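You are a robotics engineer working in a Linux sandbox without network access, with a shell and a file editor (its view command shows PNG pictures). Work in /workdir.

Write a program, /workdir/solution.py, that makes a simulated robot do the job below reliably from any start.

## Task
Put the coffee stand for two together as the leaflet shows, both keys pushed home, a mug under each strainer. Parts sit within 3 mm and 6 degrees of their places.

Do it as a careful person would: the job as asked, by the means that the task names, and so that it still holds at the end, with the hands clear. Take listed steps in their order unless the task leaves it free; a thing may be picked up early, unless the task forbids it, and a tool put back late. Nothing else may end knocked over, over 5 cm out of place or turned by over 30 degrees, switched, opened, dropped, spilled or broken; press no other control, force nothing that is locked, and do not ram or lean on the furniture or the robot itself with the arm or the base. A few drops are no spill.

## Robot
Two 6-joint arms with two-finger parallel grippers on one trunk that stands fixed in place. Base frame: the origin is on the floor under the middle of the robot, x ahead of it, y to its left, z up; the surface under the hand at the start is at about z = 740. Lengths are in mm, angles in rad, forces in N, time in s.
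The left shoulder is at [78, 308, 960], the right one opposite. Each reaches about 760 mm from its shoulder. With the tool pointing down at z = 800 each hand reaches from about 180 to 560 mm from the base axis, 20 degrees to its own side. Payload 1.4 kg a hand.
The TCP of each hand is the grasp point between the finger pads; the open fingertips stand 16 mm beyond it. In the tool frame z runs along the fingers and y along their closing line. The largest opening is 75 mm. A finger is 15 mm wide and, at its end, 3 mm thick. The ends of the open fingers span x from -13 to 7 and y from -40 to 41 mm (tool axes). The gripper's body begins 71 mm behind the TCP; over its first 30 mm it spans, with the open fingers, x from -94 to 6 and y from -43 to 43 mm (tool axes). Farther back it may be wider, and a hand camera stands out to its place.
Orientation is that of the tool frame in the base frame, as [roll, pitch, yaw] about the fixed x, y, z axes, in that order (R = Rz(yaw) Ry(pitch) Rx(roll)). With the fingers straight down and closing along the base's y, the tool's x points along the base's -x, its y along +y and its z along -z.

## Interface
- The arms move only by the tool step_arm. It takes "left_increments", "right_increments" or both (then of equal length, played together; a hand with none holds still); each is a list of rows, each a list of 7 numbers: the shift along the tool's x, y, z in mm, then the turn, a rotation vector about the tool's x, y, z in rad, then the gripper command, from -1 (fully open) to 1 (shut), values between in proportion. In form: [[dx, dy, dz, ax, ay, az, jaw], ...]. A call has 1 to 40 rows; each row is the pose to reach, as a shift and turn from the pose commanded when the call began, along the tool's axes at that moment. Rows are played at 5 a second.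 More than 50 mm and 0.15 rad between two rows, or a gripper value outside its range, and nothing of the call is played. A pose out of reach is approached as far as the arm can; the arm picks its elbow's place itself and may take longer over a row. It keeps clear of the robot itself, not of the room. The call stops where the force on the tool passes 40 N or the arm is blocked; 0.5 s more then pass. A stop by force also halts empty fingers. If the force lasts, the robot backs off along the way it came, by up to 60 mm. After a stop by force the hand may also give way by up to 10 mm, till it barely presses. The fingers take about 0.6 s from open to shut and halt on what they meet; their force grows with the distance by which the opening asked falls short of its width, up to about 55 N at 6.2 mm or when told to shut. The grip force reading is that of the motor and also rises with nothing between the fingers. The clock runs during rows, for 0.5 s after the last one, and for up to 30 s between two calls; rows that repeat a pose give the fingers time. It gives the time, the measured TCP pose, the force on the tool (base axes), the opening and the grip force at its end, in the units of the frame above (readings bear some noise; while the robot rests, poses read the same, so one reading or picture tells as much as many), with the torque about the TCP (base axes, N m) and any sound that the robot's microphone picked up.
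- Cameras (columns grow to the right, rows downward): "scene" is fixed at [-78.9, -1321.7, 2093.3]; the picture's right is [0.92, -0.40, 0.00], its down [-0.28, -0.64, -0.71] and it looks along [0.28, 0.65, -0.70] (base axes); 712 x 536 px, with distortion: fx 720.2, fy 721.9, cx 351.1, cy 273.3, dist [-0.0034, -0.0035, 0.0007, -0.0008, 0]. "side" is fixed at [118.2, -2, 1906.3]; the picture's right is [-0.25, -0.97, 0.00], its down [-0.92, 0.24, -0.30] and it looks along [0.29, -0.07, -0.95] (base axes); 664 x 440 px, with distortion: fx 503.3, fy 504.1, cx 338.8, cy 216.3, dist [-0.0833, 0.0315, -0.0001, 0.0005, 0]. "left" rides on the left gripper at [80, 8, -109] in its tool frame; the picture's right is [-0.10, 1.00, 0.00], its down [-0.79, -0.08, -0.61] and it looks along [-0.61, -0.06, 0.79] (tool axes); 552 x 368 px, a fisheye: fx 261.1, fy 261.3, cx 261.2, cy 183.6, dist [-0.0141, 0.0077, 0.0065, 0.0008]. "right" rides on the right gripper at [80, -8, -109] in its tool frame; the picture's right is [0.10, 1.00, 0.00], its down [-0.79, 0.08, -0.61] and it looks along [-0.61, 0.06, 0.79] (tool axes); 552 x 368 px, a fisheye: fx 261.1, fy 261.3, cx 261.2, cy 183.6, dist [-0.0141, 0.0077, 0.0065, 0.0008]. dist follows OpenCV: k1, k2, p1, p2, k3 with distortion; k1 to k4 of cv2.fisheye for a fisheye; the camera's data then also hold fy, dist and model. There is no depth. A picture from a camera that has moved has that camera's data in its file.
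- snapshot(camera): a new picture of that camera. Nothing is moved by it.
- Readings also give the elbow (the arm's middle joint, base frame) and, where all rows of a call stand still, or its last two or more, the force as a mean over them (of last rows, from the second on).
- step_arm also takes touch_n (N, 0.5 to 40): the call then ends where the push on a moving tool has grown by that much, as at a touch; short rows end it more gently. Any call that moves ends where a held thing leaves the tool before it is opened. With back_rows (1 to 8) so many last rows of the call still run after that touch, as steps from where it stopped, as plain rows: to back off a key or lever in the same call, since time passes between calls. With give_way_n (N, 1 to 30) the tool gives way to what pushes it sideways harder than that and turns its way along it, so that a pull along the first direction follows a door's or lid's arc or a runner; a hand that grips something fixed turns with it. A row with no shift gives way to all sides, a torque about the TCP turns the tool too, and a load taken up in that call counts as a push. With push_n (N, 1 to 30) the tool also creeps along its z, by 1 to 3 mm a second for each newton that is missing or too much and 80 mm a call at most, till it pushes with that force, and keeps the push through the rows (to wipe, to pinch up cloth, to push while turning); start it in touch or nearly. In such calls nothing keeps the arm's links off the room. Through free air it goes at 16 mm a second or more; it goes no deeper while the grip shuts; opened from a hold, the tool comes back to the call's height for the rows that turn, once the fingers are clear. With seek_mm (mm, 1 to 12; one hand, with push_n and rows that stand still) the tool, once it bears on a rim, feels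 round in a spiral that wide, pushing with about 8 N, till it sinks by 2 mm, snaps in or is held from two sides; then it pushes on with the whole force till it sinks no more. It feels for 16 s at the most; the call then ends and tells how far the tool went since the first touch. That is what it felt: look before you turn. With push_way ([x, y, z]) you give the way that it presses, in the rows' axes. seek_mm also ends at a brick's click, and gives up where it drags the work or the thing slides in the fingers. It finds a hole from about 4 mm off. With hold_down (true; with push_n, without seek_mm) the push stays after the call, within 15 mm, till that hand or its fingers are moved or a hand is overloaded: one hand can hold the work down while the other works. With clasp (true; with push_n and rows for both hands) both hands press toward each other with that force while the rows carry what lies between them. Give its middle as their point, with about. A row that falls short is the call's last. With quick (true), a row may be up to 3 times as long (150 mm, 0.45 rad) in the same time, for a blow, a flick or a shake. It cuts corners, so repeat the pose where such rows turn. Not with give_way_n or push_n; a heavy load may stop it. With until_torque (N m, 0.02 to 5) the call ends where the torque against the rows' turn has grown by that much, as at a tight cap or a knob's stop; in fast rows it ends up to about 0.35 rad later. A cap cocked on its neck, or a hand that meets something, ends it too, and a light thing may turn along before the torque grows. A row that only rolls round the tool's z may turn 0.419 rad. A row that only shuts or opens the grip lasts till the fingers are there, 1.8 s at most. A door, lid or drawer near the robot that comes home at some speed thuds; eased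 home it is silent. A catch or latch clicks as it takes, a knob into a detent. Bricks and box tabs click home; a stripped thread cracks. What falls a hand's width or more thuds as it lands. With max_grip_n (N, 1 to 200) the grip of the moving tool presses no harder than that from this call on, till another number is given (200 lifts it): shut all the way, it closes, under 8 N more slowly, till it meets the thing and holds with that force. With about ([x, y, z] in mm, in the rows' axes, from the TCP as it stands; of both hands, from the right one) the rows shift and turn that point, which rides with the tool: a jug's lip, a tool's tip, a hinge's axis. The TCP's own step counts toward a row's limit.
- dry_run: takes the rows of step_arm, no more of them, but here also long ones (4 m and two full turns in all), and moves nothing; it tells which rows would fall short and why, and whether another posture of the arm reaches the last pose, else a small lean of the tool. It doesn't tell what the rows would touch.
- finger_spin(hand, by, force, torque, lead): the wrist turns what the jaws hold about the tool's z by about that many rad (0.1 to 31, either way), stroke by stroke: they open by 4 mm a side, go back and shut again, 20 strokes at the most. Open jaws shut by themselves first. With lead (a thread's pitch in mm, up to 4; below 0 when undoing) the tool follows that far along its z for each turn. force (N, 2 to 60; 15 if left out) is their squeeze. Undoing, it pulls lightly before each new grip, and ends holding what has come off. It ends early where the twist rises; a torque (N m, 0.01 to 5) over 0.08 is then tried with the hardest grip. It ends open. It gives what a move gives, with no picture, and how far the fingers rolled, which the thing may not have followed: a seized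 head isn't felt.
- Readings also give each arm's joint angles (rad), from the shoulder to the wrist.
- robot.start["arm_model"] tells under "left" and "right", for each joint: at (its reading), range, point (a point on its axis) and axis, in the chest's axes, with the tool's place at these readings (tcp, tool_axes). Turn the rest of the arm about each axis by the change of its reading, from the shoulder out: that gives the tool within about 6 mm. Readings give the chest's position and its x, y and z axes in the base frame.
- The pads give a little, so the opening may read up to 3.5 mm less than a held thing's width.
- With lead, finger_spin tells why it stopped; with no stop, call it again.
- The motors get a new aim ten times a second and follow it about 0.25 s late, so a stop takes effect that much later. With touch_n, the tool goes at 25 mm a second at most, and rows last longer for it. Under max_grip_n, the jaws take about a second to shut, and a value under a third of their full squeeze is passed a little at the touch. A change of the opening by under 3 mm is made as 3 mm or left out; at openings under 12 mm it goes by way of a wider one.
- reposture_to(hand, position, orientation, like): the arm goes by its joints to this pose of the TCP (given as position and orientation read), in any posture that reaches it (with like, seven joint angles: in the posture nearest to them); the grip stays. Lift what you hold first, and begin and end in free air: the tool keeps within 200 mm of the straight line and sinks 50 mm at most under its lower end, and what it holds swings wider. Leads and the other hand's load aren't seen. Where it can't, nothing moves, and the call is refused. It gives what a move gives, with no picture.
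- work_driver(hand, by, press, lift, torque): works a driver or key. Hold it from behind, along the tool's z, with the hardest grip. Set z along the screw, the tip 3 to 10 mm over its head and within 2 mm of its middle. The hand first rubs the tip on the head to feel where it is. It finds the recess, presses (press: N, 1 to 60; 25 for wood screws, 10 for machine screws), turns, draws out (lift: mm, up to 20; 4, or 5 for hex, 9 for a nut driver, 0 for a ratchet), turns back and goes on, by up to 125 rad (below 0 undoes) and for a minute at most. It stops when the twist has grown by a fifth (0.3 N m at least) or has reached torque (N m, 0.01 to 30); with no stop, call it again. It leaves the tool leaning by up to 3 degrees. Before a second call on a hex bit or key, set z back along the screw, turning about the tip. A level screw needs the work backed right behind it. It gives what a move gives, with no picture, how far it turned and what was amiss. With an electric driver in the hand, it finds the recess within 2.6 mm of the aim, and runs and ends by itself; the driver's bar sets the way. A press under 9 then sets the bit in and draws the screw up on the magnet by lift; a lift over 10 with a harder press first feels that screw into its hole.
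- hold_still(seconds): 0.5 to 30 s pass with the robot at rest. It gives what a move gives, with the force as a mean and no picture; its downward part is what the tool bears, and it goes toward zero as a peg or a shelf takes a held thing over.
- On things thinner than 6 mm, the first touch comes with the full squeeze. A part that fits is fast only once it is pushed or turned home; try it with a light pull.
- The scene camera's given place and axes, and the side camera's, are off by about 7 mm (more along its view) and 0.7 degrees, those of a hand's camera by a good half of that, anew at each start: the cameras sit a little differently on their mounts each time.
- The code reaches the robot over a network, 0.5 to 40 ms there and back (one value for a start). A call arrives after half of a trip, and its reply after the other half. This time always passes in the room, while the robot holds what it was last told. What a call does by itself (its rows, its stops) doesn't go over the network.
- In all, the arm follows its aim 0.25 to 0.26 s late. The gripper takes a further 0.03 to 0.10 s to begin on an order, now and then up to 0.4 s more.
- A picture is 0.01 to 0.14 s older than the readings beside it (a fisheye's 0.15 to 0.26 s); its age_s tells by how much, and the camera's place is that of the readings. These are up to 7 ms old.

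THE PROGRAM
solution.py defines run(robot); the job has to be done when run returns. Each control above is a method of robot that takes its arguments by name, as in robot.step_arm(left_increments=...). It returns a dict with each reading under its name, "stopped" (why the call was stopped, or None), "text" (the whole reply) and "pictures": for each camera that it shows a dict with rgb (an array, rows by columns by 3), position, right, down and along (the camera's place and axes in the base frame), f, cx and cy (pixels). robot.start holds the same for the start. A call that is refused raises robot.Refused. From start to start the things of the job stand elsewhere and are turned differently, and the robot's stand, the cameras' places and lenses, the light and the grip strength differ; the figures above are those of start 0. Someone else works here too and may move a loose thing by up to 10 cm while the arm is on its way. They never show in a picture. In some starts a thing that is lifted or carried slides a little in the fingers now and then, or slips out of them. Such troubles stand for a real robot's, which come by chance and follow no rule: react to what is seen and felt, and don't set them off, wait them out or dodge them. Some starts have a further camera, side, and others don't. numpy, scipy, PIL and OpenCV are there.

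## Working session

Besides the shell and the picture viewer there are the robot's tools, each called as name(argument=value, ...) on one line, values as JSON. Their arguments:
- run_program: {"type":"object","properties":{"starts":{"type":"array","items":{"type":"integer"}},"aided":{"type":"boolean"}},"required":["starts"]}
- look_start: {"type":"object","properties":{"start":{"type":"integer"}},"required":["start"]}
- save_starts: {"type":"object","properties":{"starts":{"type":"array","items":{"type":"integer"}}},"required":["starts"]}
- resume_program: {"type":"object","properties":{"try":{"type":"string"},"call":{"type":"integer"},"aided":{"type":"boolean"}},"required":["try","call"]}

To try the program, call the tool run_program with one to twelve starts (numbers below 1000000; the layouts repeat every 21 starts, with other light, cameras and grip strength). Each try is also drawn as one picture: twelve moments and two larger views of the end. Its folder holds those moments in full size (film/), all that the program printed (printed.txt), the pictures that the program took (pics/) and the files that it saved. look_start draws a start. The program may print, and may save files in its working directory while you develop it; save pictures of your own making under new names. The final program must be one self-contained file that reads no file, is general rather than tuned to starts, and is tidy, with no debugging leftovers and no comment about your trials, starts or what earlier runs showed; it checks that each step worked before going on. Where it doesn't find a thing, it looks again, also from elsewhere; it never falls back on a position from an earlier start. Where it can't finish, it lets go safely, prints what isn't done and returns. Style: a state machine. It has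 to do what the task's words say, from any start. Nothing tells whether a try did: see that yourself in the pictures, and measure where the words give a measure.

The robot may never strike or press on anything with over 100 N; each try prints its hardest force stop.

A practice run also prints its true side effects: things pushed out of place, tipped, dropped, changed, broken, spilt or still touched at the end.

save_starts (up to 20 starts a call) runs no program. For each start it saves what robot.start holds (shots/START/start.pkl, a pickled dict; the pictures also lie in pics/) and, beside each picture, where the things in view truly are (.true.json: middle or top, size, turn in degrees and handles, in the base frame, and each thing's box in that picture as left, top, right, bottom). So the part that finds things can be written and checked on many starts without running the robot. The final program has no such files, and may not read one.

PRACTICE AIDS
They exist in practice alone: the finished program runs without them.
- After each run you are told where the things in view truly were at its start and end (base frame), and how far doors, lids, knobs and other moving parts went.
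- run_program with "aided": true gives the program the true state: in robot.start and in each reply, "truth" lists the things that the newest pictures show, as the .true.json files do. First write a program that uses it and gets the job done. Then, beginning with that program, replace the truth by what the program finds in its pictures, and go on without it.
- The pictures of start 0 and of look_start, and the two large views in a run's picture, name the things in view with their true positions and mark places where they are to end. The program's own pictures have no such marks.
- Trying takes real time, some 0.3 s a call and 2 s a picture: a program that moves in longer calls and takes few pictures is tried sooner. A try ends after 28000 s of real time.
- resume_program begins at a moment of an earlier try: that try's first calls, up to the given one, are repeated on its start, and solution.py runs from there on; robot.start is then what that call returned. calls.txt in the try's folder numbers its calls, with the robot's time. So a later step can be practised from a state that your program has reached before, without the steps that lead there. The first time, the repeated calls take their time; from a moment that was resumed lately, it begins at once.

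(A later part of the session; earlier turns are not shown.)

```bash
cd /workdir; wc -l src/*.py; cat dev/mk.sh
```

```text
  163 src/a_geometry.py
  258 src/b_shapes.py
  126 src/c_belief.py
  270 src/d_view.py
  292 src/e_world.py
  113 src/f_parts.py
  249 src/g_plan.py
  106 src/h_arm.py
  306 src/m_machine.py
 1883 total
#!/bin/bash
# mk.sh final            -> solution.py without tail
# mk.sh [python lines]   -> solution.py with dev tail; extra lines (RESUME=..., STOP_AT=...) or @file appended
cd /workdir; cat src/[a-y]_*.py > solution.py
if [ "$1" != final ]; then cat dev/tail.py >> solution.py
for a in "$@"; do if [[ $a == @* ]]; then cat "${a:1}" >> solution.py; else echo "$a" >> solution.py; fi; done; fi
python3 -c "import ast;ast.parse(open('/workdir/solution.py').read())"
```

```bash
cd /workdir; cat src/a_geometry.py src/b_shapes.py src/c_belief.py
```

```text
"""Puts the coffee stand for two together, in the order that its leaflet shows.

The parts are known by their shapes. Their outlines are fitted to the pictures, and a Kalman filter draws from
these fits where the parts are and how far the arms and cameras are off their readings. A planner picks the
grasps, with a set-down or a hand-over where one grasp can't take a part to its place. A state machine carries
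the plan out and checks every step. Lengths are in mm; poses are 4 x 4 matrices, often in stacks.
"""
import itertools
from dataclasses import dataclass, replace
from functools import cached_property

import cv2
import numpy as np
from scipy.sparse.csgraph import dijkstra
from scipy.spatial import ConvexHull
from scipy.spatial.distance import cdist
from scipy.spatial.transform import Rotation

HANDS = ("left", "right")
OTHER = {"left": "right", "right": "left"}
TABLE = 740.0
X, Y, Z = 0, 1, 2
RANDOM = np.random.default_rng(0)


# ---------------------------------------------------------------------------------------------------- poses

def pose(place=(0, 0, 0), axes=np.eye(3)):
    place, axes = np.asarray(place, float), np.asarray(axes, float)
    matrix = np.zeros(np.broadcast_shapes(place.shape[:-1], axes.shape[:-2]) + (4, 4))
    matrix[..., :3, :3], matrix[..., :3, 3], matrix[..., 3, 3] = axes, place, 1
    return matrix


def rotation(axis, angle):
    i, j = (axis + 1) % 3, (axis + 2) % 3
    matrix = np.zeros(np.shape(angle) + (3, 3))
    matrix[..., axis, axis] = 1
    matrix[..., i, i] = matrix[..., j, j] = np.cos(angle)
    matrix[..., j, i], matrix[..., i, j] = np.sin(angle), -np.sin(angle)
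    return matrix


def shift(x=0, y=0, z=0):
    return pose(np.stack(np.broadcast_arrays(x, y, z), -1))


def turn(axis, degrees):
    return pose(axes=rotation(axis, np.radians(degrees)))


def inverse(matrix):
    axes = matrix[..., :3, :3].swapaxes(-1, -2)
    return pose(-(axes @ matrix[..., :3, 3:])[..., 0], axes)


def carry(matrix, points):
    """The points as each pose of the stack places them."""
    return np.asarray(points, float) @ matrix[..., :3, :3].swapaxes(-1, -2) + matrix[..., None, :3, 3]


def from_twist(twist):
    twist = np.array(twist, float)
    return pose(twist[..., :3], Rotation.from_rotvec(twist[..., 3:]).as_matrix())


def to_twist(matrix):
    return np.concatenate([matrix[..., :3, 3], Rotation.from_matrix(matrix[..., :3, :3]).as_rotvec()], -1)


def adjoint(matrix):
    """Turns a small twist about a frame's own axes into one about the base frame's."""
    axes, result = matrix[:3, :3], np.zeros((6, 6))
    result[:3, :3] = result[3:, 3:] = axes
    result[:3, 3:] = np.cross(matrix[:3, 3], axes.T).T
    return result


def apart(first, second):
    """The distance and the angle, in degrees, between two poses."""
    step = inverse(first) @ second
    cosine = (np.trace(step[..., :3, :3], axis1=-2, axis2=-1) - 1) / 2
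    return length(step[..., :3, 3]), np.degrees(np.arccos(cosine.clip(-1, 1)))


def length(vectors):
    return np.linalg.norm(vectors, axis=-1)


def unit(vectors):
    return vectors / np.maximum(length(vectors), 1e-9)[..., None]


def spread(millimetres, degrees):
    return np.r_[np.broadcast_to(millimetres, 3), np.radians(np.broadcast_to(degrees, 3))]


def grid(*ranges):
    return [values.ravel() for values in np.meshgrid(*ranges, indexing="ij")]


def flat(poses):
    return poses.reshape(-1, 4, 4)


# ----------------------------------------------------------------------------------------------------- arms

WAIST = {"left": np.array([60.0, 300, 960]), "right": np.array([60.0, -300, 960])}
LOWEST = np.array([-2.5, -1.536, 0.24, -1.536, -1.536, -2.059])
HIGHEST = np.array([2.5, 2.059, 3.054, 1.536, 1.536, 2.059])
SHOULDER, UPPER_ARM, FOREARM, WRIST_LINK = 20.0, 264.0, np.array([245.0, 0, 60]), 74.0
FLANGE = np.array([[0, 0, 1.0], [0, 1, 0], [-1, 0, 0]])
WRIST_TO_TCP = np.array([44, 0, 166.3])


def forward(hand, angles):
    """The tool's pose at these joint angles, and a point on each joint's axis with that axis."""
    waist, shoulder, elbow, pitch, yaw, roll = np.moveaxis(angles, -1, 0)
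    plane = rotation(Z, waist)
    at_shoulder = WAIST[hand] + SHOULDER * plane[..., X]
    at_elbow = at_shoulder + UPPER_ARM * (plane @ rotation(Y, shoulder))[..., Z]
    at_pitch = at_elbow + plane @ rotation(Y, shoulder + elbow - np.pi / 2) @ FOREARM
    link = plane @ rotation(Y, shoulder + elbow + pitch - np.pi / 2)
    at_wrist = at_pitch + WRIST_LINK * link[..., X]
    axes = link @ rotation(Z, yaw) @ rotation(X, roll) @ FLANGE
    points = [np.broadcast_to(WAIST[hand], at_wrist.shape), at_shoulder, at_elbow, at_pitch, at_wrist, at_wrist]
    directions = [plane[..., Z], plane[..., Y], plane[..., Y], plane[..., Y], link[..., Z], axes[..., Z]]
    return pose(at_wrist + axes @ WRIST_TO_TCP, axes), np.stack(points, -2), np.stack(directions, -2)


def backward(hand, tools, offset=0):
    """The joint angles for these tool poses, and the room left to the nearest limit (below 0: out of reach)."""
    wrist = tools[..., :3, 3] - tools[..., :3, :3] @ WRIST_TO_TCP - WAIST[hand]
    waist = np.arctan2(wrist[..., Y], wrist[..., X])
    axes = rotation(Z, -waist) @ tools[..., :3, :3] @ FLANGE.T
    slope = np.arctan2(-axes[..., 2, 0], axes[..., 0, 0])
    yaw, roll = np.arcsin(axes[..., 1, 0].clip(-1, 1)), np.arctan2(-axes[..., 1, 2], axes[..., 1, 1])
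    out = length(wrist[..., :2]) - SHOULDER - WRIST_LINK * np.cos(slope)
    up = wrist[..., Z] + WRIST_LINK * np.sin(slope)
    span, forearm = np.hypot(out, up), length(FOREARM)
    bend = np.arccos(((span ** 2 - UPPER_ARM ** 2 - forearm ** 2) / (2 * UPPER_ARM * forearm)).clip(-1, 1))
    shoulder = np.arctan2(out, up) - np.arctan2(forearm * np.sin(bend), UPPER_ARM + forearm * np.cos(bend))
    elbow = bend + np.arctan2(FOREARM[Z], FOREARM[X])
    angles = np.stack([waist, shoulder, elbow, slope - shoulder - elbow + np.pi / 2, yaw, roll], -1)
    room = np.minimum(angles - offset - LOWEST, HIGHEST - angles + offset)
    room[..., 2] = np.minimum(room[..., 2], (UPPER_ARM + forearm - span) / 60)
    return angles, room.min(-1)


def gravity_torques(points, directions, tool, load):
    """The torque, in N m, that the links and a load (kg, place) put on each joint."""
    masses = [(1.3, (points[1] + points[2]) / 2, 2), (1.0, (points[2] + points[3]) / 2, 3), (0.45, points[3], 3),
              (0.4, points[4], 4), (0.7, carry(tool, [[-40, 0, -110]])[0], 6), (*load, 6)]
    torques = np.zeros(6)
    for mass, place, joints in masses:
        torques[:joints] += (np.cross(place - points, [0, 0, -9.81e-3 * mass]) * directions).sum(1)[:joints]
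    return torques


def pointing(place, yaw=0, pitch=0, roll=0):
    """The tool at a place: fingers down, swung up by pitch toward the direction yaw, and rolled about them."""
    return pose(place) @ turn(Z, yaw) @ turn(Y, 180 - np.asarray(pitch)) @ turn(Z, roll)


# --------------------------------------------------------------------------------------------------- shapes

def oblong(half_x, half_y, z, x=0, y=0):
    return np.array([[x + a * half_x, y + b * half_y, z] for a, b in ((-1, -1), (1, -1), (1, 1), (-1, 1))], float)


def circle(radius, z, x=0, y=0, corners=40):
    angles = np.arange(corners) * 2 * np.pi / corners
    return np.c_[x + radius * np.cos(angles), y + radius * np.sin(angles), np.full(corners, z)]


def box(x, y, z):
    return np.array(list(itertools.product(x, y, z)), float)


def loft(*sections):
    return np.vstack(sections)


def rod(start, end, radius, corners=12):
    axis = unit(np.subtract(end, start).astype(float))
    across = unit(np.cross(axis, [0.6, 0.64, 0.48]))
    ring = circle(radius, 0, corners=corners)[:, :2] @ np.array([across, np.cross(axis, across)])
    return loft(ring + start, ring + end)


def faces(corners):
    return np.unique(ConvexHull(corners).equations.round(5), axis=0)


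class Bore:
    """A hole that is cut from a rim into a shape, along a vector; it is blind or goes through."""

    def __init__(self, rim, way, through=True):
        way = np.array(way, float)
        beyond = unit(way) * 200
        self.faces = faces(loft(rim - beyond, rim + way + beyond * through))
        self.rims = [(rim, -unit(way)), (rim + way, unit(way))][:1 + through]


class Shape:
    """Convex solids less some bores. Vague solids are in the way like the others, but show no clear edges."""

    def __init__(self, colour, solids, bores=(), vague=()):
        self.colour, self.solids, self.clear = colour, [*solids, *vague], len(solids)
        self.faces = [faces(corners) for corners in self.solids]
        self.bores = bores
        self.corners = np.vstack(self.solids)
        self.low, self.high = self.corners.min(0), self.corners.max(0)
        self.middle, self.radius = (self.low + self.high) / 2, length(self.high - self.low) / 2

    def creases(self):
        """Every edge: its ends, the normals of its two faces and the solid that it belongs to."""
        for index, corners in enumerate(self.solids):
            hull = ConvexHull(corners)
            for face, neighbours in enumerate(hull.neighbors):
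                for corner, other in enumerate(neighbours):
                    normals = hull.equations[[face, other], :3]
                    if other > face and normals[0] @ normals[1] < 0.99999:
                        yield *corners[np.delete(hull.simplices[face], corner)], *normals, index
        for bore in self.bores:
            for rim, normal in bore.rims:
                for start, end in zip(rim, np.roll(rim, 1, 0)):
                    yield start, end, normal, unit(np.cross(normal, start - end)) * np.sign(
                        np.cross(normal, start - end) @ (rim.mean(0) - start)), 0

    @cached_property
    def frame_work(self):
        """Points about 1.5 mm apart along all edges, each with its step, its two normals and its solid."""
        rows = []
        for start, end, first, second, solid in self.creases():
            count = max(1, round(length(end - start) / 1.5))
            step = (end - start) / count
            rows += [np.r_[start + (k + 0.5) * step, step, first, second, solid] for k in range(count)]
        rows = np.array(rows)
        for a, b in ((0.3, -0.15), (-0.15, 0.3)):
            rows = rows[self.distance(rows[:, :3] + a * rows[:, 6:9] + b * rows[:, 9:12]) > 0.05]
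        return rows

    @cached_property
    def edges(self):
        return Edges(*np.hsplit(self.frame_work[self.frame_work[:, 12] < self.clear, :12], 4))

    @cached_property
    def skin(self):
        """Balls of no size, about 12 mm apart, that stand for the shape in tests for collisions."""
        lattice = np.stack(grid(*[np.linspace(a, b, int((b - a) / 14) + 2) for a, b in zip(self.low, self.high)]), 1)
        points = loft(self.corners, self.frame_work[:, :3], lattice[self.distance(lattice) < 0.1])
        points = points[np.unique(np.round(points / 12), axis=0, return_index=True)[1]]
        return np.c_[points, np.zeros(len(points))]

    @cached_property
    def body(self):
        """Some points inside the first solid, whose colour the shape goes by."""
        points = RANDOM.uniform(self.solids[0].min(0), self.solids[0].max(0), (2000, 3))
        return points[self.distance(points) < -0.5][:40]

    def distance(self, points):
        """The signed distance of points from the shape; it errs on the short side."""
        def beyond(planes):
            return (points @ planes[:, :3].T + planes[:, 3]).max(-1)

        result = np.min([beyond(planes) for planes in self.faces], 0)
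        for bore in self.bores:
            result = np.maximum(result, -beyond(bore.faces))
        return result

    def hides(self, eye, points, swell):
        """Which points the shape, grown by swell, hides from the eye."""
        def passage(planes, growth):
            speed = (points - eye) @ planes[:, :3].T
            share = (growth - planes[:, :3] @ eye - planes[:, 3]) / np.where(speed == 0, 1e-12, speed)
            return np.where(speed < 0, share, 0).max(1), np.where(speed >= 0, share, 1).min(1)

        hidden = np.zeros(len(points), bool)
        gaps = [passage(bore.faces, -swell) for bore in self.bores]
        for planes in self.faces:
            enters, leaves = passage(planes, swell)
            blocked = enters < leaves
            for opens, closes in gaps:
                blocked &= (opens > enters) | (closes < leaves)
            hidden |= blocked
        return hidden


@dataclass
class Edges:
    points: np.ndarray
    steps: np.ndarray
    first: np.ndarray
    second: np.ndarray

    def __getitem__(self, chosen):
        return Edges(*(values[chosen] for values in vars(self).values()))

    def __len__(self):
        return len(self.points)

    def moved(self, by):
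        axes = by[:3, :3].T
        return Edges(carry(by, self.points), self.steps @ axes, self.first @ axes, self.second @ axes)

    @staticmethod
    def joined(parts):
        return Edges(*map(np.concatenate, zip(*[vars(part).values() for part in parts])))


# Colours against the table's, in logarithms (brightness, red to green, green to blue): in glare, in shade, scatter.
COLOURS = {
    "table": ((0.5, -0.05, -0.08), (-0.9, 0.09, 0.13), 0.03),
    "teak": ((-0.1, 0.14, -0.1), (-1.0, 0.34, 0.25), 0.045),
    "rosewood": ((-0.3, 0.1, -0.29), (-1.0, 0.55, -0.16), 0.05),
    "ebony": ((-0.7, 0.02, -0.26), (-1.6, 0.15, -0.08), 0.06),
    "clay": ((-0.1, 0.2, -0.15), (-1.1, 0.68, 0.4), 0.1),
    "red": ((-0.2, 0.65, -0.1), (-0.6, 1.15, 0.65), 0.16),
    "blue": ((-0.3, -0.2, -0.58), (-0.7, -0.7, -1.0), 0.1),
    "white": ((0.8, -0.17, -0.32), (-0.1, -0.12, -0.24), 0.04),
    "grey": ((-0.6, -0.18, -0.34), (-1.8, -0.17, -0.33), 0.04),
}

SIDES = (-1, 1)
CUP_X, POST_X, CREST_Y = 56.0, 125.0, 42.5
BASE = Shape(
    "rosewood", [box((-155, 155), (-70, 70), (0, 33))],
    [Bore(circle(36.5, 33, side * CUP_X), (0, 0, -3), through=False) for side in SIDES]
    + [Bore(oblong(6.3, 15.4, 33, side * POST_X), (0, 0, -21), through=False) for side in SIDES])
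BOARD = Shape(
    "teak", [box((-105, 105), (-55, 55), (0, 14)), box((-158, 158), (-26, 26), (0, 14))],
    [Bore(circle(37, 14, side * CUP_X), (0, 0, -14)) for side in SIDES]
    + [Bore(oblong(6.5, 15.5, 14, side * POST_X), (0, 0, -14)) for side in SIDES]
    + [Bore(oblong(10.5, 4.3, 14, 0, CREST_Y), (0, 0, -14))])
POST = Shape(
    "teak", [box((-9, 9), (-25, 25), (20, 195)), loft(oblong(5, 14, 0), oblong(6, 15, 1.7), oblong(6, 15, 20)),
             loft(oblong(6, 15, 195), oblong(6, 15, 231), oblong(4.2, 13, 234))],
    [Bore(np.array([[6, -4.3, 209], [6, 4.3, 209], [6, 4.3, 223], [6, -4.3, 223]]), (-12, 0, 0))])
KEY = Shape(
    "ebony", [box((-24, -8), (-9, 9), (0, 20)),
              loft(box((-8, 15.5), (-4, 4), (0, 12)), box([24], (-2.2, 2.2), (0, 7.3)))])
CREST = Shape(
    "red", [loft(*[box((-x, x), (-4, 4), [z]) for x, z in ((40, 16), (40, 38.7), (26, 56.5), (2, 64))]),
            box((-10, 10), (-4, 4), (0, 16))])
DISH = Shape("clay", [loft(circle(33.6, 0), circle(35, 16))], [Bore(circle(31.5, 16), (0, 0, -13), through=False)])
MUG = Shape(
    "blue", [loft(circle(27.2, 0), circle(27.5, 62)), rod((27, 0, 51), (44, 0, 49), 3),
             rod((47, 0, 47), (47, 0, 21), 3), rod((44, 0, 19), (27, 0, 15), 3)],
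    [Bore(circle(25, 62), (0, 0, -59), through=False)])
STRAINER = Shape(
    "white", [loft(circle(42, 75), circle(42, 78.4)), rod((0, -52, 84), (0, -86, 84), 6, 16)],
    [Bore(circle(31.6, 78.4), (0, 0, -3.4), through=False)],
    [loft(*[circle(r, z, corners=20) for r, z in ((33, 75), (28, 45), (19, 18), (7, 0))])])
RACK = Shape(
    "table", [], [Bore(circle(37, 102, side * 47.5), (0, 0, -12)) for side in SIDES],
    [box((-98, 98), (-47, 47), (90, 102)), box((-98, -86), (-47, 47), (0, 90)), box((86, 98), (-47, 47), (0, 90))])
HOLDER = Shape("table", [], [], [box((-45, 45), (5, 15), (0, 20)), box((-45, 45), (-15, -5), (0, 20)),
                                 box((-56, 56), (-15, 15), (0, 3.5))])
BATTENS = Shape("table", [], [], [box(x, (105, 205), (0, 11.5)) for x in ((-105, -95), (-18, 18), (95, 105))])
LEAFLET = Shape("white", [carry(turn(X, 60), box((-210, 210), (0, 297), (-2, 0)))])
TRUNK = Shape("grey", [], [], [box((-80, 165), (-425, 425), (790, 875)), rod((-50, 0, 865), (-50, 0, 1900), 45),
                               *[rod(waist - [0, 0, 95], waist + [0, 0, 30], 55) for waist in WAIST.values()]])

# A finger as cross-sections along the tool's z: z, its span in x, and its span outward from the pad.
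FINGER = np.array([[15.9, -5.1, 5.5, 0.5, 3.3], [9, -9.5, 6.3, 0.1, 4.2], [0, -18.8, 5.9, 0.5, 5.7],
                   [-18, -32.8, 7, 1.1, 9.1], [-38, -50.6, 6.9, 2.3, 18], [-50, -70, 7, 3, 22.7],
                   [-62, -90, 7, 2, 24.5]])
FINGERS = [Shape("grey", [loft(*[box(row[1:3], side * row[3:], row[:1]) for row in FINGER[k:k + 2]])
                          for k in range(len(FINGER) - 1)]) for side in SIDES]
PALM = Shape("grey", [box((-94, 8), (-50, 50), (-95, -57))])


def string(start, end, radius, count):
    """Balls (x, y, z, radius) in a row."""
    centres = np.linspace(start, end, count, axis=-2)
    return np.concatenate([centres, np.full(centres.shape[:-1] + (1,), float(radius))], -1)


def finger_balls(side):
    rows = []
    for z, count in ((14.5, 3), (9, 4), (2, 4), (-7, 4), (-18, 4), (-32, 4), (-46, 4), (-62, 4)):
        low, high, thick = (np.interp(-z, -FINGER[:, 0], FINGER[:, k]) for k in (1, 2, 4))
        radius, low, high = thick / 2, min(low, -7), max(high, 7)
        rows.append(string([low + radius, side * radius, z], [high - radius, side * radius, z], radius, count))
    return loft(*rows)


FINGER_BALLS = loft(*map(finger_balls, SIDES))
HAND_BALLS = loft(
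    *[string([x, -28, -86], [x, 28, -86], 17, 4) for x in (-78, -44, -10)],
    string([-44, 0, -112], [-44, 0, -170], 33, 3), string([0, 0, -115], [60, 0, -117], 8, 4))
CAMERA_BALL = {"left": [86, 8, -117, 18], "right": [86, -8, -117, 18]}


def hand_balls(hand, gap):
    """The gripper, for each opening, as balls in the tool's frame; its fingers come first."""
    balls = loft(FINGER_BALLS, HAND_BALLS, CAMERA_BALL[hand])
    outward = np.zeros_like(balls)
    outward[:len(FINGER_BALLS), Y] = np.sign(FINGER_BALLS[:, Y]) / 2
    return balls + np.multiply.outer(gap, outward)


def link_balls(points, directions):
    """The arm from its shoulder to its wrist as balls, given the joints' points and axes."""
    shoulder, elbow, pitch, wrist = np.moveaxis(points[..., 1:5, :], -2, 0)
    across, up = directions[..., 1, :], directions[..., 4, :]
    knuckle = elbow + 0.057 * (pitch - elbow) + 0.231 * np.cross(pitch - elbow, across)
    return np.concatenate([string(0.35 * shoulder + 0.65 * elbow, elbow, 42, 4), string(knuckle, pitch, 37, 7),
                           string(wrist, wrist + 70 * up, 40, 3)], -2)


def place_balls(poses, balls):
    centres = carry(poses, balls[..., :3])
    return np.concatenate([centres, np.broadcast_to(balls[..., 3:], centres.shape[:-1] + (1,))], -1)


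def arm_balls(hand, angles, in_hand):
    """The balls that ride with the tool, then those of the links, at these joint angles."""
    tool, points, directions = forward(hand, angles)
    return np.concatenate([place_balls(tool, in_hand), link_balls(points, directions)], -2)

# ------------------------------------------------------------------------------------------ what is believed

class Belief:
    """A Kalman filter over small corrections to poses and to the arms' joint readings."""

    def __init__(self):
        self.mean, self.covariance = np.zeros(0), np.zeros((0, 0))

    def claim(self, sigmas):
        slots = np.arange(len(sigmas)) + len(self.mean)
        self.mean, self.covariance = np.pad(self.mean, (0, len(slots))), np.pad(self.covariance, (0, len(slots)))
        self.covariance[slots, slots] = np.square(sigmas)
        return slots

    def fade(self, slots, kept, covariance):
        """Keeps only a share of what is known about these slots; the rest is drawn anew."""
        self.mean[slots] *= kept
        self.covariance[slots] *= np.reshape(kept, (-1, 1))
        self.covariance[:, slots] *= kept
        self.covariance[np.ix_(slots, slots)] += (1 - np.square(kept)) * covariance

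    def about(self, rows):
        return rows @ self.covariance @ rows.T

    def learn(self, rows, information, pull, floor):
        """Takes in a measurement of rows @ (truth - mean), in information form, that is no surer than floor."""
        link = self.covariance @ rows.T
        gain = link @ np.linalg.inv(np.eye(len(rows)) + information @ (rows @ link + floor))
        self.mean += gain @ pull
        self.covariance -= gain @ information @ link.T
        self.covariance = (self.covariance + self.covariance.T) / 2


def pivoted(placed, pivot, sigmas):
    """The covariance of a pose's twist, from sigmas that go by its parent's axes and turn it about its pivot."""
    change = adjoint(inverse(placed) @ pose(carry(placed, [pivot])[0]))
    return change @ np.diag(np.square(sigmas)) @ change.T


class Frame:
    """An uncertain pose, relative to a parent or (with none) to the base frame."""

    def __init__(self, belief, local, sigmas, parent=None):
        self.belief, self.slots = belief, belief.claim(np.zeros(6))
        self.put(local, sigmas, parent)

    def put(self, local, sigmas, parent=None, pivot=(0, 0, 0)):
        self.anchor, self.parent = local, parent
        self.belief.fade(self.slots, 0.0, pivoted(local, pivot, sigmas))

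    def rename(self, step):
        """Moves the frame within its thing, keeping what is known of it."""
        change = np.eye(len(self.belief.mean))
        change[np.ix_(self.slots, self.slots)] = adjoint(inverse(step))
        self.anchor, self.belief.mean[self.slots] = self.local @ step, 0
        self.belief.covariance = change @ self.belief.covariance @ change.T

    @property
    def local(self):
        return self.anchor @ from_twist(self.belief.mean[self.slots])

    @property
    def pose(self):
        return self.parent.pose @ self.local if self.parent else self.local

    def jacobian(self):
        rows = self.parent.jacobian() if self.parent else np.zeros((6, len(self.belief.mean)))
        rows[:, self.slots] += adjoint(self.pose)
        return rows


class Linkage:
    """Where a tool truly is, given its readings: the arm's foot and joints are off, sag and have some play."""
    PLAY = np.radians([0.12, 0.12, 0.12, 0.2, 0.25, 0.25])

    def __init__(self, belief, hand, angles):
        self.belief, self.hand, self.angles = belief, hand, angles
        self.foot = Frame(belief, pose(WAIST[hand]), spread((9, 7, 5), 0.5))
        self.offset = belief.claim(np.radians([0.7, 0.7, 0.7, 2.5, 2.5, 2.5]))
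        self.sag = belief.claim(np.radians([0.01, 0.1, 0.15, 0.6, 0.6, 0.6]))
        self.play = belief.claim(self.PLAY)
        belief.mean[self.sag] = np.radians([0, 0.05, 0.05, 0.8, 1.1, 0.5])
        self.load = (0.0, np.zeros(3))

    def moved_to(self, angles):
        travel = np.abs(angles - self.angles)
        self.belief.fade(self.play, np.exp(-(travel + travel.mean()) / 0.5), np.diag(self.PLAY ** 2))
        self.angles = angles

    def torques(self, angles):
        tool, points, directions = forward(self.hand, angles)
        return gravity_torques(points, directions, tool, (self.load[0], carry(tool, [self.load[1]])[0]))

    def slack(self, angles):
        mean = self.belief.mean
        return mean[self.offset] + mean[self.play] + mean[self.sag] * self.torques(angles)

    @property
    def true_angles(self):
        return self.angles + self.slack(self.angles)

    @property
    def stance(self):
        return self.foot.pose @ pose(-WAIST[self.hand])

    @property
    def pose(self):
        return self.stance @ forward(self.hand, self.true_angles)[0]

    def reach(self, tools):
        """The true joint angles for these poses of the tool, and the room that their readings have to the limits."""
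        return backward(self.hand, inverse(self.stance) @ tools, self.belief.mean[self.offset])

    def reading_at(self, angles):
        """The pose that is read, and to be commanded, where the joints truly have these angles."""
        return forward(self.hand, angles - self.slack(angles))[0]

    def jacobian(self):
        _, points, directions = forward(self.hand, self.true_angles)
        screws = adjoint(self.stance) @ np.c_[np.cross(points, directions), directions].T
        rows = self.foot.jacobian()
        rows[:, self.offset] = rows[:, self.play] = screws
        rows[:, self.sag] = screws * self.torques(self.angles)
        return rows
```

```bash
cd /workdir; cat src/e_world.py
```

```text
# ---------------------------------------------------------------------------------------------------- world

class Thing:
    """A part of the stand or a fixture. Its status: missing, fixed, loose, held or fitted."""

    def __init__(self, name, shape, belief):
        self.name, self.shape, self.kind, self.status = name, shape, KINDS.get(name), "missing"
        self.frame, self.confirmed, self.looks = Frame(belief, pose(), np.zeros(6)), False, 0

    def put(self, status, local, sigmas, parent=None):
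        self.status = status
        self.frame.put(local, sigmas, parent, self.shape.middle)

    @property
    def pose(self):
        return self.frame.pose


class Limb:
    """What is known of one arm: its linkage, its camera, its fingers and what they hold."""

    def __init__(self, belief, hand, reply):
        self.hand, self.held, self.grasp = hand, None, None
        self.linkage = Linkage(belief, hand, np.zeros(6))
        self.fingers = [Thing("finger", shape, belief) for shape in FINGERS]
        self.read(reply)
        mount = inverse(self.reading) @ camera_pose(reply["pictures"][hand])
        self.camera = Frame(belief, mount, spread((2.3, 2.3, 4.5), 0.4), self.linkage)

    def read(self, reply):
        axes = Rotation.from_euler("xyz", reply[self.hand + "_orientation"]).as_matrix()
        self.reading = pose(reply[self.hand + "_position"], axes)
        self.gap = reply[self.hand + "_finger_gap"]
        self.force = np.array(reply[self.hand + "_contact_force"])
        self.linkage.moved_to(backward(self.hand, self.reading)[0])
        for side, finger in zip(SIDES, self.fingers):
            finger.put("fixed", shift(y=side * self.gap / 2), spread(0.15, 0.1), self.linkage)

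    @property
    def pose(self):
        return self.linkage.pose

    def hand_and_load(self):
        load = [place_balls(self.held.frame.local, self.held.shape.skin)] if self.held else []
        return loft(hand_balls(self.hand, self.gap), *load)

    def balls(self):
        linkage = self.linkage
        return place_balls(linkage.stance, arm_balls(self.hand, linkage.true_angles, hand_balls(self.hand, self.gap)))


GOOD_FIT = 0.45
WITHIN_REACH = np.any([length(PLAN - waist[:2]) < 840 for waist in WAIST.values()], 0)
FIT_FLOOR = np.diag(spread(0.2, 0.15) ** 2)


class World:
    """The things and the arms as they are believed to be, and how pictures correct that."""

    def __init__(self, reply):
        self.belief = Belief()
        self.limbs = {hand: Limb(self.belief, hand, reply) for hand in HANDS}
        self.cameras = {hand: limb.camera for hand, limb in self.limbs.items()}
        for name, picture in reply["pictures"].items():
            if name not in HANDS:
                self.cameras[name] = Frame(self.belief, camera_pose(picture), spread((4, 4, 7), 0.5))
        self.things, self.table = [], np.zeros(PLAN.shape[:2], np.uint8)

    def read(self, reply):
        for limb in self.limbs.values():
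            limb.read(reply)

    def add(self, name, shape):
        self.things.append(Thing(name, shape, self.belief))
        return self.things[-1]

    def present(self):
        return [thing for thing in self.things if thing.status != "missing"]

    def named(self, name):
        return [thing for thing in self.things if thing.name == name]

    def holder(self, part):
        return next((limb for limb in self.limbs.values() if limb.held is part), None)

    def add_fixtures(self):
        """Turns the base's frame to the back, and adds the rests that the board, crest and strainers came on."""
        base, crest, strainers = self.named("base")[0], self.named("crest")[0], self.named("strainer")
        if (base.pose[:3, 3] - [60, 0, 0]) @ base.pose[:3, Y] < 0:
            base.frame.rename(turn(Z, 180))
        base.status = self.named("leaflet")[0].status = "fixed"
        self.add("battens", BATTENS).put("fixed", pose(), np.zeros(6), base.frame)
        first, second = (part.pose[:3, 3] for part in strainers)
        rack = pose((first + second) / 2 - [0, 0, 27], rotation(Z, np.arctan2(*(second - first)[1::-1])))
        for name, shape, placed, parts in (("rack", RACK, rack, strainers), ("holder", HOLDER, crest.pose @ shift(z=-4), [crest])):
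            fixture = self.add(name, shape)
            fixture.put("fixed", placed, spread((4, 4, 0.5), (0.2, 0.2, 1.5)))
            for part in parts:
                part.put("loose", inverse(placed) @ part.pose, spread((1.5, 1.5, 0.5), (1, 1, 3)), fixture.frame)

    def hold(self, limb, part, grasp):
        """Notes that a hand has shut on a part."""
        local, other = inverse(limb.pose) @ part.pose, self.holder(part)
        if other:
            other.held, other.linkage.load = None, (0.0, np.zeros(3))
        limb.held, limb.grasp, part.status = part, grasp, "held"
        limb.linkage.load = part.kind.mass, carry(local, [part.shape.middle])[0]
        part.frame.put(local, np.zeros(6), limb.linkage)

    def loosen(self, part):
        """Allows for a part's having slid or turned between the pads."""
        local = part.frame.local
        part.frame.put(local, spread((3, 1, 3), (2, 5, 2)), part.frame.parent, inverse(local)[:3, 3])

    def let_go(self, limb, status, height=None):
        part, base = limb.held, self.named("base")[0]
        local = inverse(base.pose) @ part.pose
        limb.held, limb.linkage.load = None, (0.0, np.zeros(3))
        part.put(status, local, spread(2, 2.5), base.frame)

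    def in_plain_sight(self, view, thing):
        """Whether most of a thing's outline should show in a view."""
        relative = inverse(view.frame.pose) @ thing.pose
        outline = thing.shape.edges[facing(thing.shape.edges, relative)[0]]
        shown = visible_edges(view, thing.shape, relative, self.blockers(view.frame)(thing), 0.05)
        return facing(shown, relative)[0].sum() > 0.5 * len(outline)

    def lift(self, part):
        return {"strainer": 88, "crest": 30}.get(part.name, 22)

    def stops(self, part):
        """Where a part can be put down for a while: a strainer in the rack, others on free spots of the table."""
        others = [thing for thing in self.present() if thing is not part and thing.status != "held"]
        if part.name == "strainer":
            stops = flat(self.named("rack")[0].pose @ shift(ENDS * 47.5, 0, 27)[:, None] @ ALL_ROUND)
            scene = Scene([thing for thing in others if thing.name != "rack"])
            return stops[scene.clearance(place_balls(stops, part.shape.skin)).min(1) > 4]
        if part.name == "crest":
            return flat(pose())[:0]
        free = self.table.copy()
        for corners in [carry(thing.pose, thing.shape.corners) for thing in others] + TRUNK.solids:
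            cv2.fillConvexPoly(free, cv2.convexHull(cells(corners)[:, ::-1].copy()), 0)
        room = cv2.distanceTransform(free, cv2.DIST_L2, 5) * CELL
        rest = part.kind.rests[0]
        rest = shift(*-carry(rest, [part.shape.middle])[0, :2]) @ rest
        near = np.min([length(PLAN - waist[:2]) for waist in WAIST.values()], 0) < 540
        spots = RANDOM.permutation(PLAN[(room > 40) & near])[:8000]
        stops = shift(*spots.T, TABLE) @ turn(Z, RANDOM.uniform(0, 360, len(spots))) @ rest
        rows, columns = cells(carry(stops, part.shape.skin[::3, :3])).T
        return stops[room[rows, columns].min(0) > 28][:260]

    def blockers(self, camera):
        """Everything that can hide something from a camera frame, as a function of the thing that is looked at."""
        solids, balls = self.present(), []
        extra = []
        for limb in self.limbs.values():
            if camera is limb.camera:
                solids += limb.fingers
                extra.append((PALM, limb.pose))
                balls.append(limb.balls()[-14:-3])
            else:
                balls.append(limb.balls() + [0, 0, 0, 3])
        placed = {thing: (thing.shape, thing.pose) for thing in solids}
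        return lambda target: Blockers([item for thing, item in placed.items() if thing is not target] + extra,
                                       loft(*balls))

    def relative(self, view, thing):
        """A thing's pose in the camera's frame, and how a twist of it there depends on the belief."""
        placed = thing.pose
        rows = adjoint(inverse(placed)) @ (thing.frame.jacobian() - view.frame.jacobian())
        return inverse(view.frame.pose) @ placed, rows

    def observe(self, view, things):
        """Fits these things to a picture and learns from it. Gives the fits of those that should show."""
        before = self.belief.mean.copy(), self.belief.covariance.copy()
        for _ in range(3):
            blockers, camera = self.blockers(view.frame), inverse(view.frame.pose)
            shown = {thing: visible_edges(view, thing.shape, camera @ thing.pose, blockers(thing), 3)
                     for thing in things}
            shown = {thing: edges for thing, edges in sorted(shown.items(), key=lambda item: -len(item[1]))
                     if len(edges) >= 12}
            resting = {thing: edges for thing, edges in shown.items() if thing.status != "held"}
            guessed = self.align(view, resting)
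            blockers = self.blockers(view.frame)
            fits = {thing: self.measure(view, thing, blockers(thing)) for thing in shown}
            agreeing = sum(fits[thing].points for thing in resting if fits[thing].quality > GOOD_FIT)
            if not guessed or agreeing > 0.5 * sum(map(len, resting.values())):
                return fits
            self.belief.mean, self.belief.covariance = (values.copy() for values in before)
        return {}

    def align(self, view, shown):
        """Where the camera's pose is still rough, matches all things at once. Tells whether it did."""
        if not shown:
            return False
        anchor = min(shown, key=lambda thing: np.trace(self.belief.about(self.relative(view, thing)[1])[:3, :3]))
        relative, rows = self.relative(view, anchor)
        edges = Edges.joined([edges.moved(inverse(anchor.pose) @ thing.pose) for thing, edges in shown.items()])
        rates, covariance = pixel_rates(view, edges.points, relative).reshape(-1, 6), self.belief.about(rows)
        normal = rates.T @ rates / len(edges)
        if np.trace(normal @ covariance) < 4 ** 2:
            return False
        self.belief.learn(rows, normal, normal @ search(view, edges, relative, covariance), FIT_FLOOR)
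        return True

    def measure(self, view, thing, blockers):
        relative, rows = self.relative(view, thing)
        covariance = self.belief.about(rows) + FIT_FLOOR
        start = search(view, visible_edges(view, thing.shape, relative, blockers, 3), relative, covariance)
        fit = fit_edges(view, thing.shape, relative, covariance, blockers, start)
        if fit.quality > GOOD_FIT:
            self.belief.learn(rows, fit.information, fit.pull, FIT_FLOOR)
        return fit

    def map_table(self, view):
        """Adds what the view shows of the table's top, within the arms' reach, to the plan of it."""
        wood = (view.from_above(view.likeness["table"], TABLE) > 0.45) & WITHIN_REACH
        wood = cv2.morphologyEx(np.uint8(wood), cv2.MORPH_OPEN, np.ones((9, 9))) | self.table
        if wood.any():
            self.table = cv2.fillConvexPoly(wood, cv2.convexHull(cv2.findNonZero(wood)), 1)

    def unexplained(self, view):
        """The pixels that no known thing accounts for."""
        mask = np.ones(view.rgb.shape[:2], np.uint8)
        solids = [carry(thing.pose, corners) for thing in self.present()
                  for corners in thing.shape.solids[:thing.shape.clear]]
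        for limb in self.limbs.values():
            if view.frame is limb.camera:
                solids += [carry(finger.pose, corners) for finger in limb.fingers for corners in finger.shape.solids]
            else:
                solids += [ball[:3] + (ball[3] + 10) * np.r_[np.eye(3), -np.eye(3)] for ball in limb.balls()]
        for corners in solids + TRUNK.solids * (not view.fisheye):
            pixels = view.pixels(carry(inverse(view.frame.pose), corners))
            if view.shows(pixels).any():
                cv2.fillConvexPoly(mask, cv2.convexHull(pixels.round().astype(np.int32)), 0)
        return mask

    def find(self, view, thing, rests, least):
        """Searches a picture for a missing thing, and takes it as found where a sighting has the least merit."""
        shape, blockers, mask = thing.shape, self.blockers(view.frame)(thing), self.unexplained(view)
        play = spread((5, 5, 5), (1, 1, 6)) if thing.name in ("board", "leaflet") else spread((5, 5, 0.4), (0.2, 0.2, 6))
        best = least, None, None
        for placed in sightings(view, shape, rests, self.table, mask):
            placed, fit = settle(view, shape, placed, play, blockers)
            if fit.quality > GOOD_FIT:
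                best = max(best, (merit(view, shape, placed, fit, blockers, mask), placed, fit), key=lambda b: b[0])
        if best[2]:
            thing.put("loose", best[1], play * [12, 12, 1, 1, 1, 1])
            self.belief.learn(self.relative(view, thing)[1], best[2].information, np.zeros(6), FIT_FLOOR)
            thing.merit, thing.confirmed, thing.looks = best[0], False, 0
        return bool(best[2])

    def turn_right(self, view, thing):
        """Turns a thing to that one of its lookalike poses which a picture bears out best. Tells by how much."""
        blockers, turns = self.blockers(view.frame)(thing), thing.kind.lookalikes
        relative = inverse(view.frame.pose) @ thing.pose
        support = []
        for placed in relative @ turns:
            edges = visible_edges(view, thing.shape, placed, blockers, 0.3)
            pixels, normals, steps = view.project(edges, placed)
            support.append(steps @ (view.pick(view.edge_map(3), view.direction(normals), pixels) - 0.4))
        best = np.argmax(support)
        others = np.array(support)[apart(turns[best], turns)[1] > 20]
        if apart(turns[best], pose())[1] > 7:
            thing.put(thing.status, thing.frame.local @ turns[best], spread((3, 3, 1), (0.5, 0.5, 4)), thing.frame.parent)
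            self.measure(view, thing, blockers)
        return support[best] - others.max(initial=-np.inf)


def settle(view, shape, placed, sigmas, blockers):
    """Fits a shape near a pose, without learning from it."""
    relative, covariance = inverse(view.frame.pose) @ placed, pivoted(placed, shape.middle, sigmas)
    start = search(view, visible_edges(view, shape, relative, blockers, 3), relative, covariance)
    fit = fit_edges(view, shape, relative, covariance, blockers, start)
    return placed @ from_twist(fit.twist), fit


def merit(view, shape, placed, fit, blockers, unexplained):
    """How strongly a view bears out a fitted shape: by its edges, its colour, and the table's colour round it."""
    camera, points = view.frame.pose, carry(placed, shape.body)
    pixels = view.pixels(carry(inverse(camera), points))
    seen = view.shows(pixels) & ~blockers.hide(camera[:3, 3], points)
    relative = inverse(camera) @ placed
    edges = visible_edges(view, shape, relative, blockers, 3)
    outline, normals, _ = view.project(edges[facing(edges, relative)[0]], relative)
    if not seen.any() or not len(outline):
        return 0
    colour = view.pick((view.likeness[shape.colour] * unexplained)[None], 0, pixels[seen]).mean()
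    ground = view.likeness["table"] + view.likeness["teak"] * (shape is STRAINER)
    around = view.pick(ground[None], 0, outline + 5 * normals).mean()
    return np.sqrt(seen.mean()) * fit.quality * min(1, colour / 0.6) * min(1, 0.2 + around / 0.35)
```

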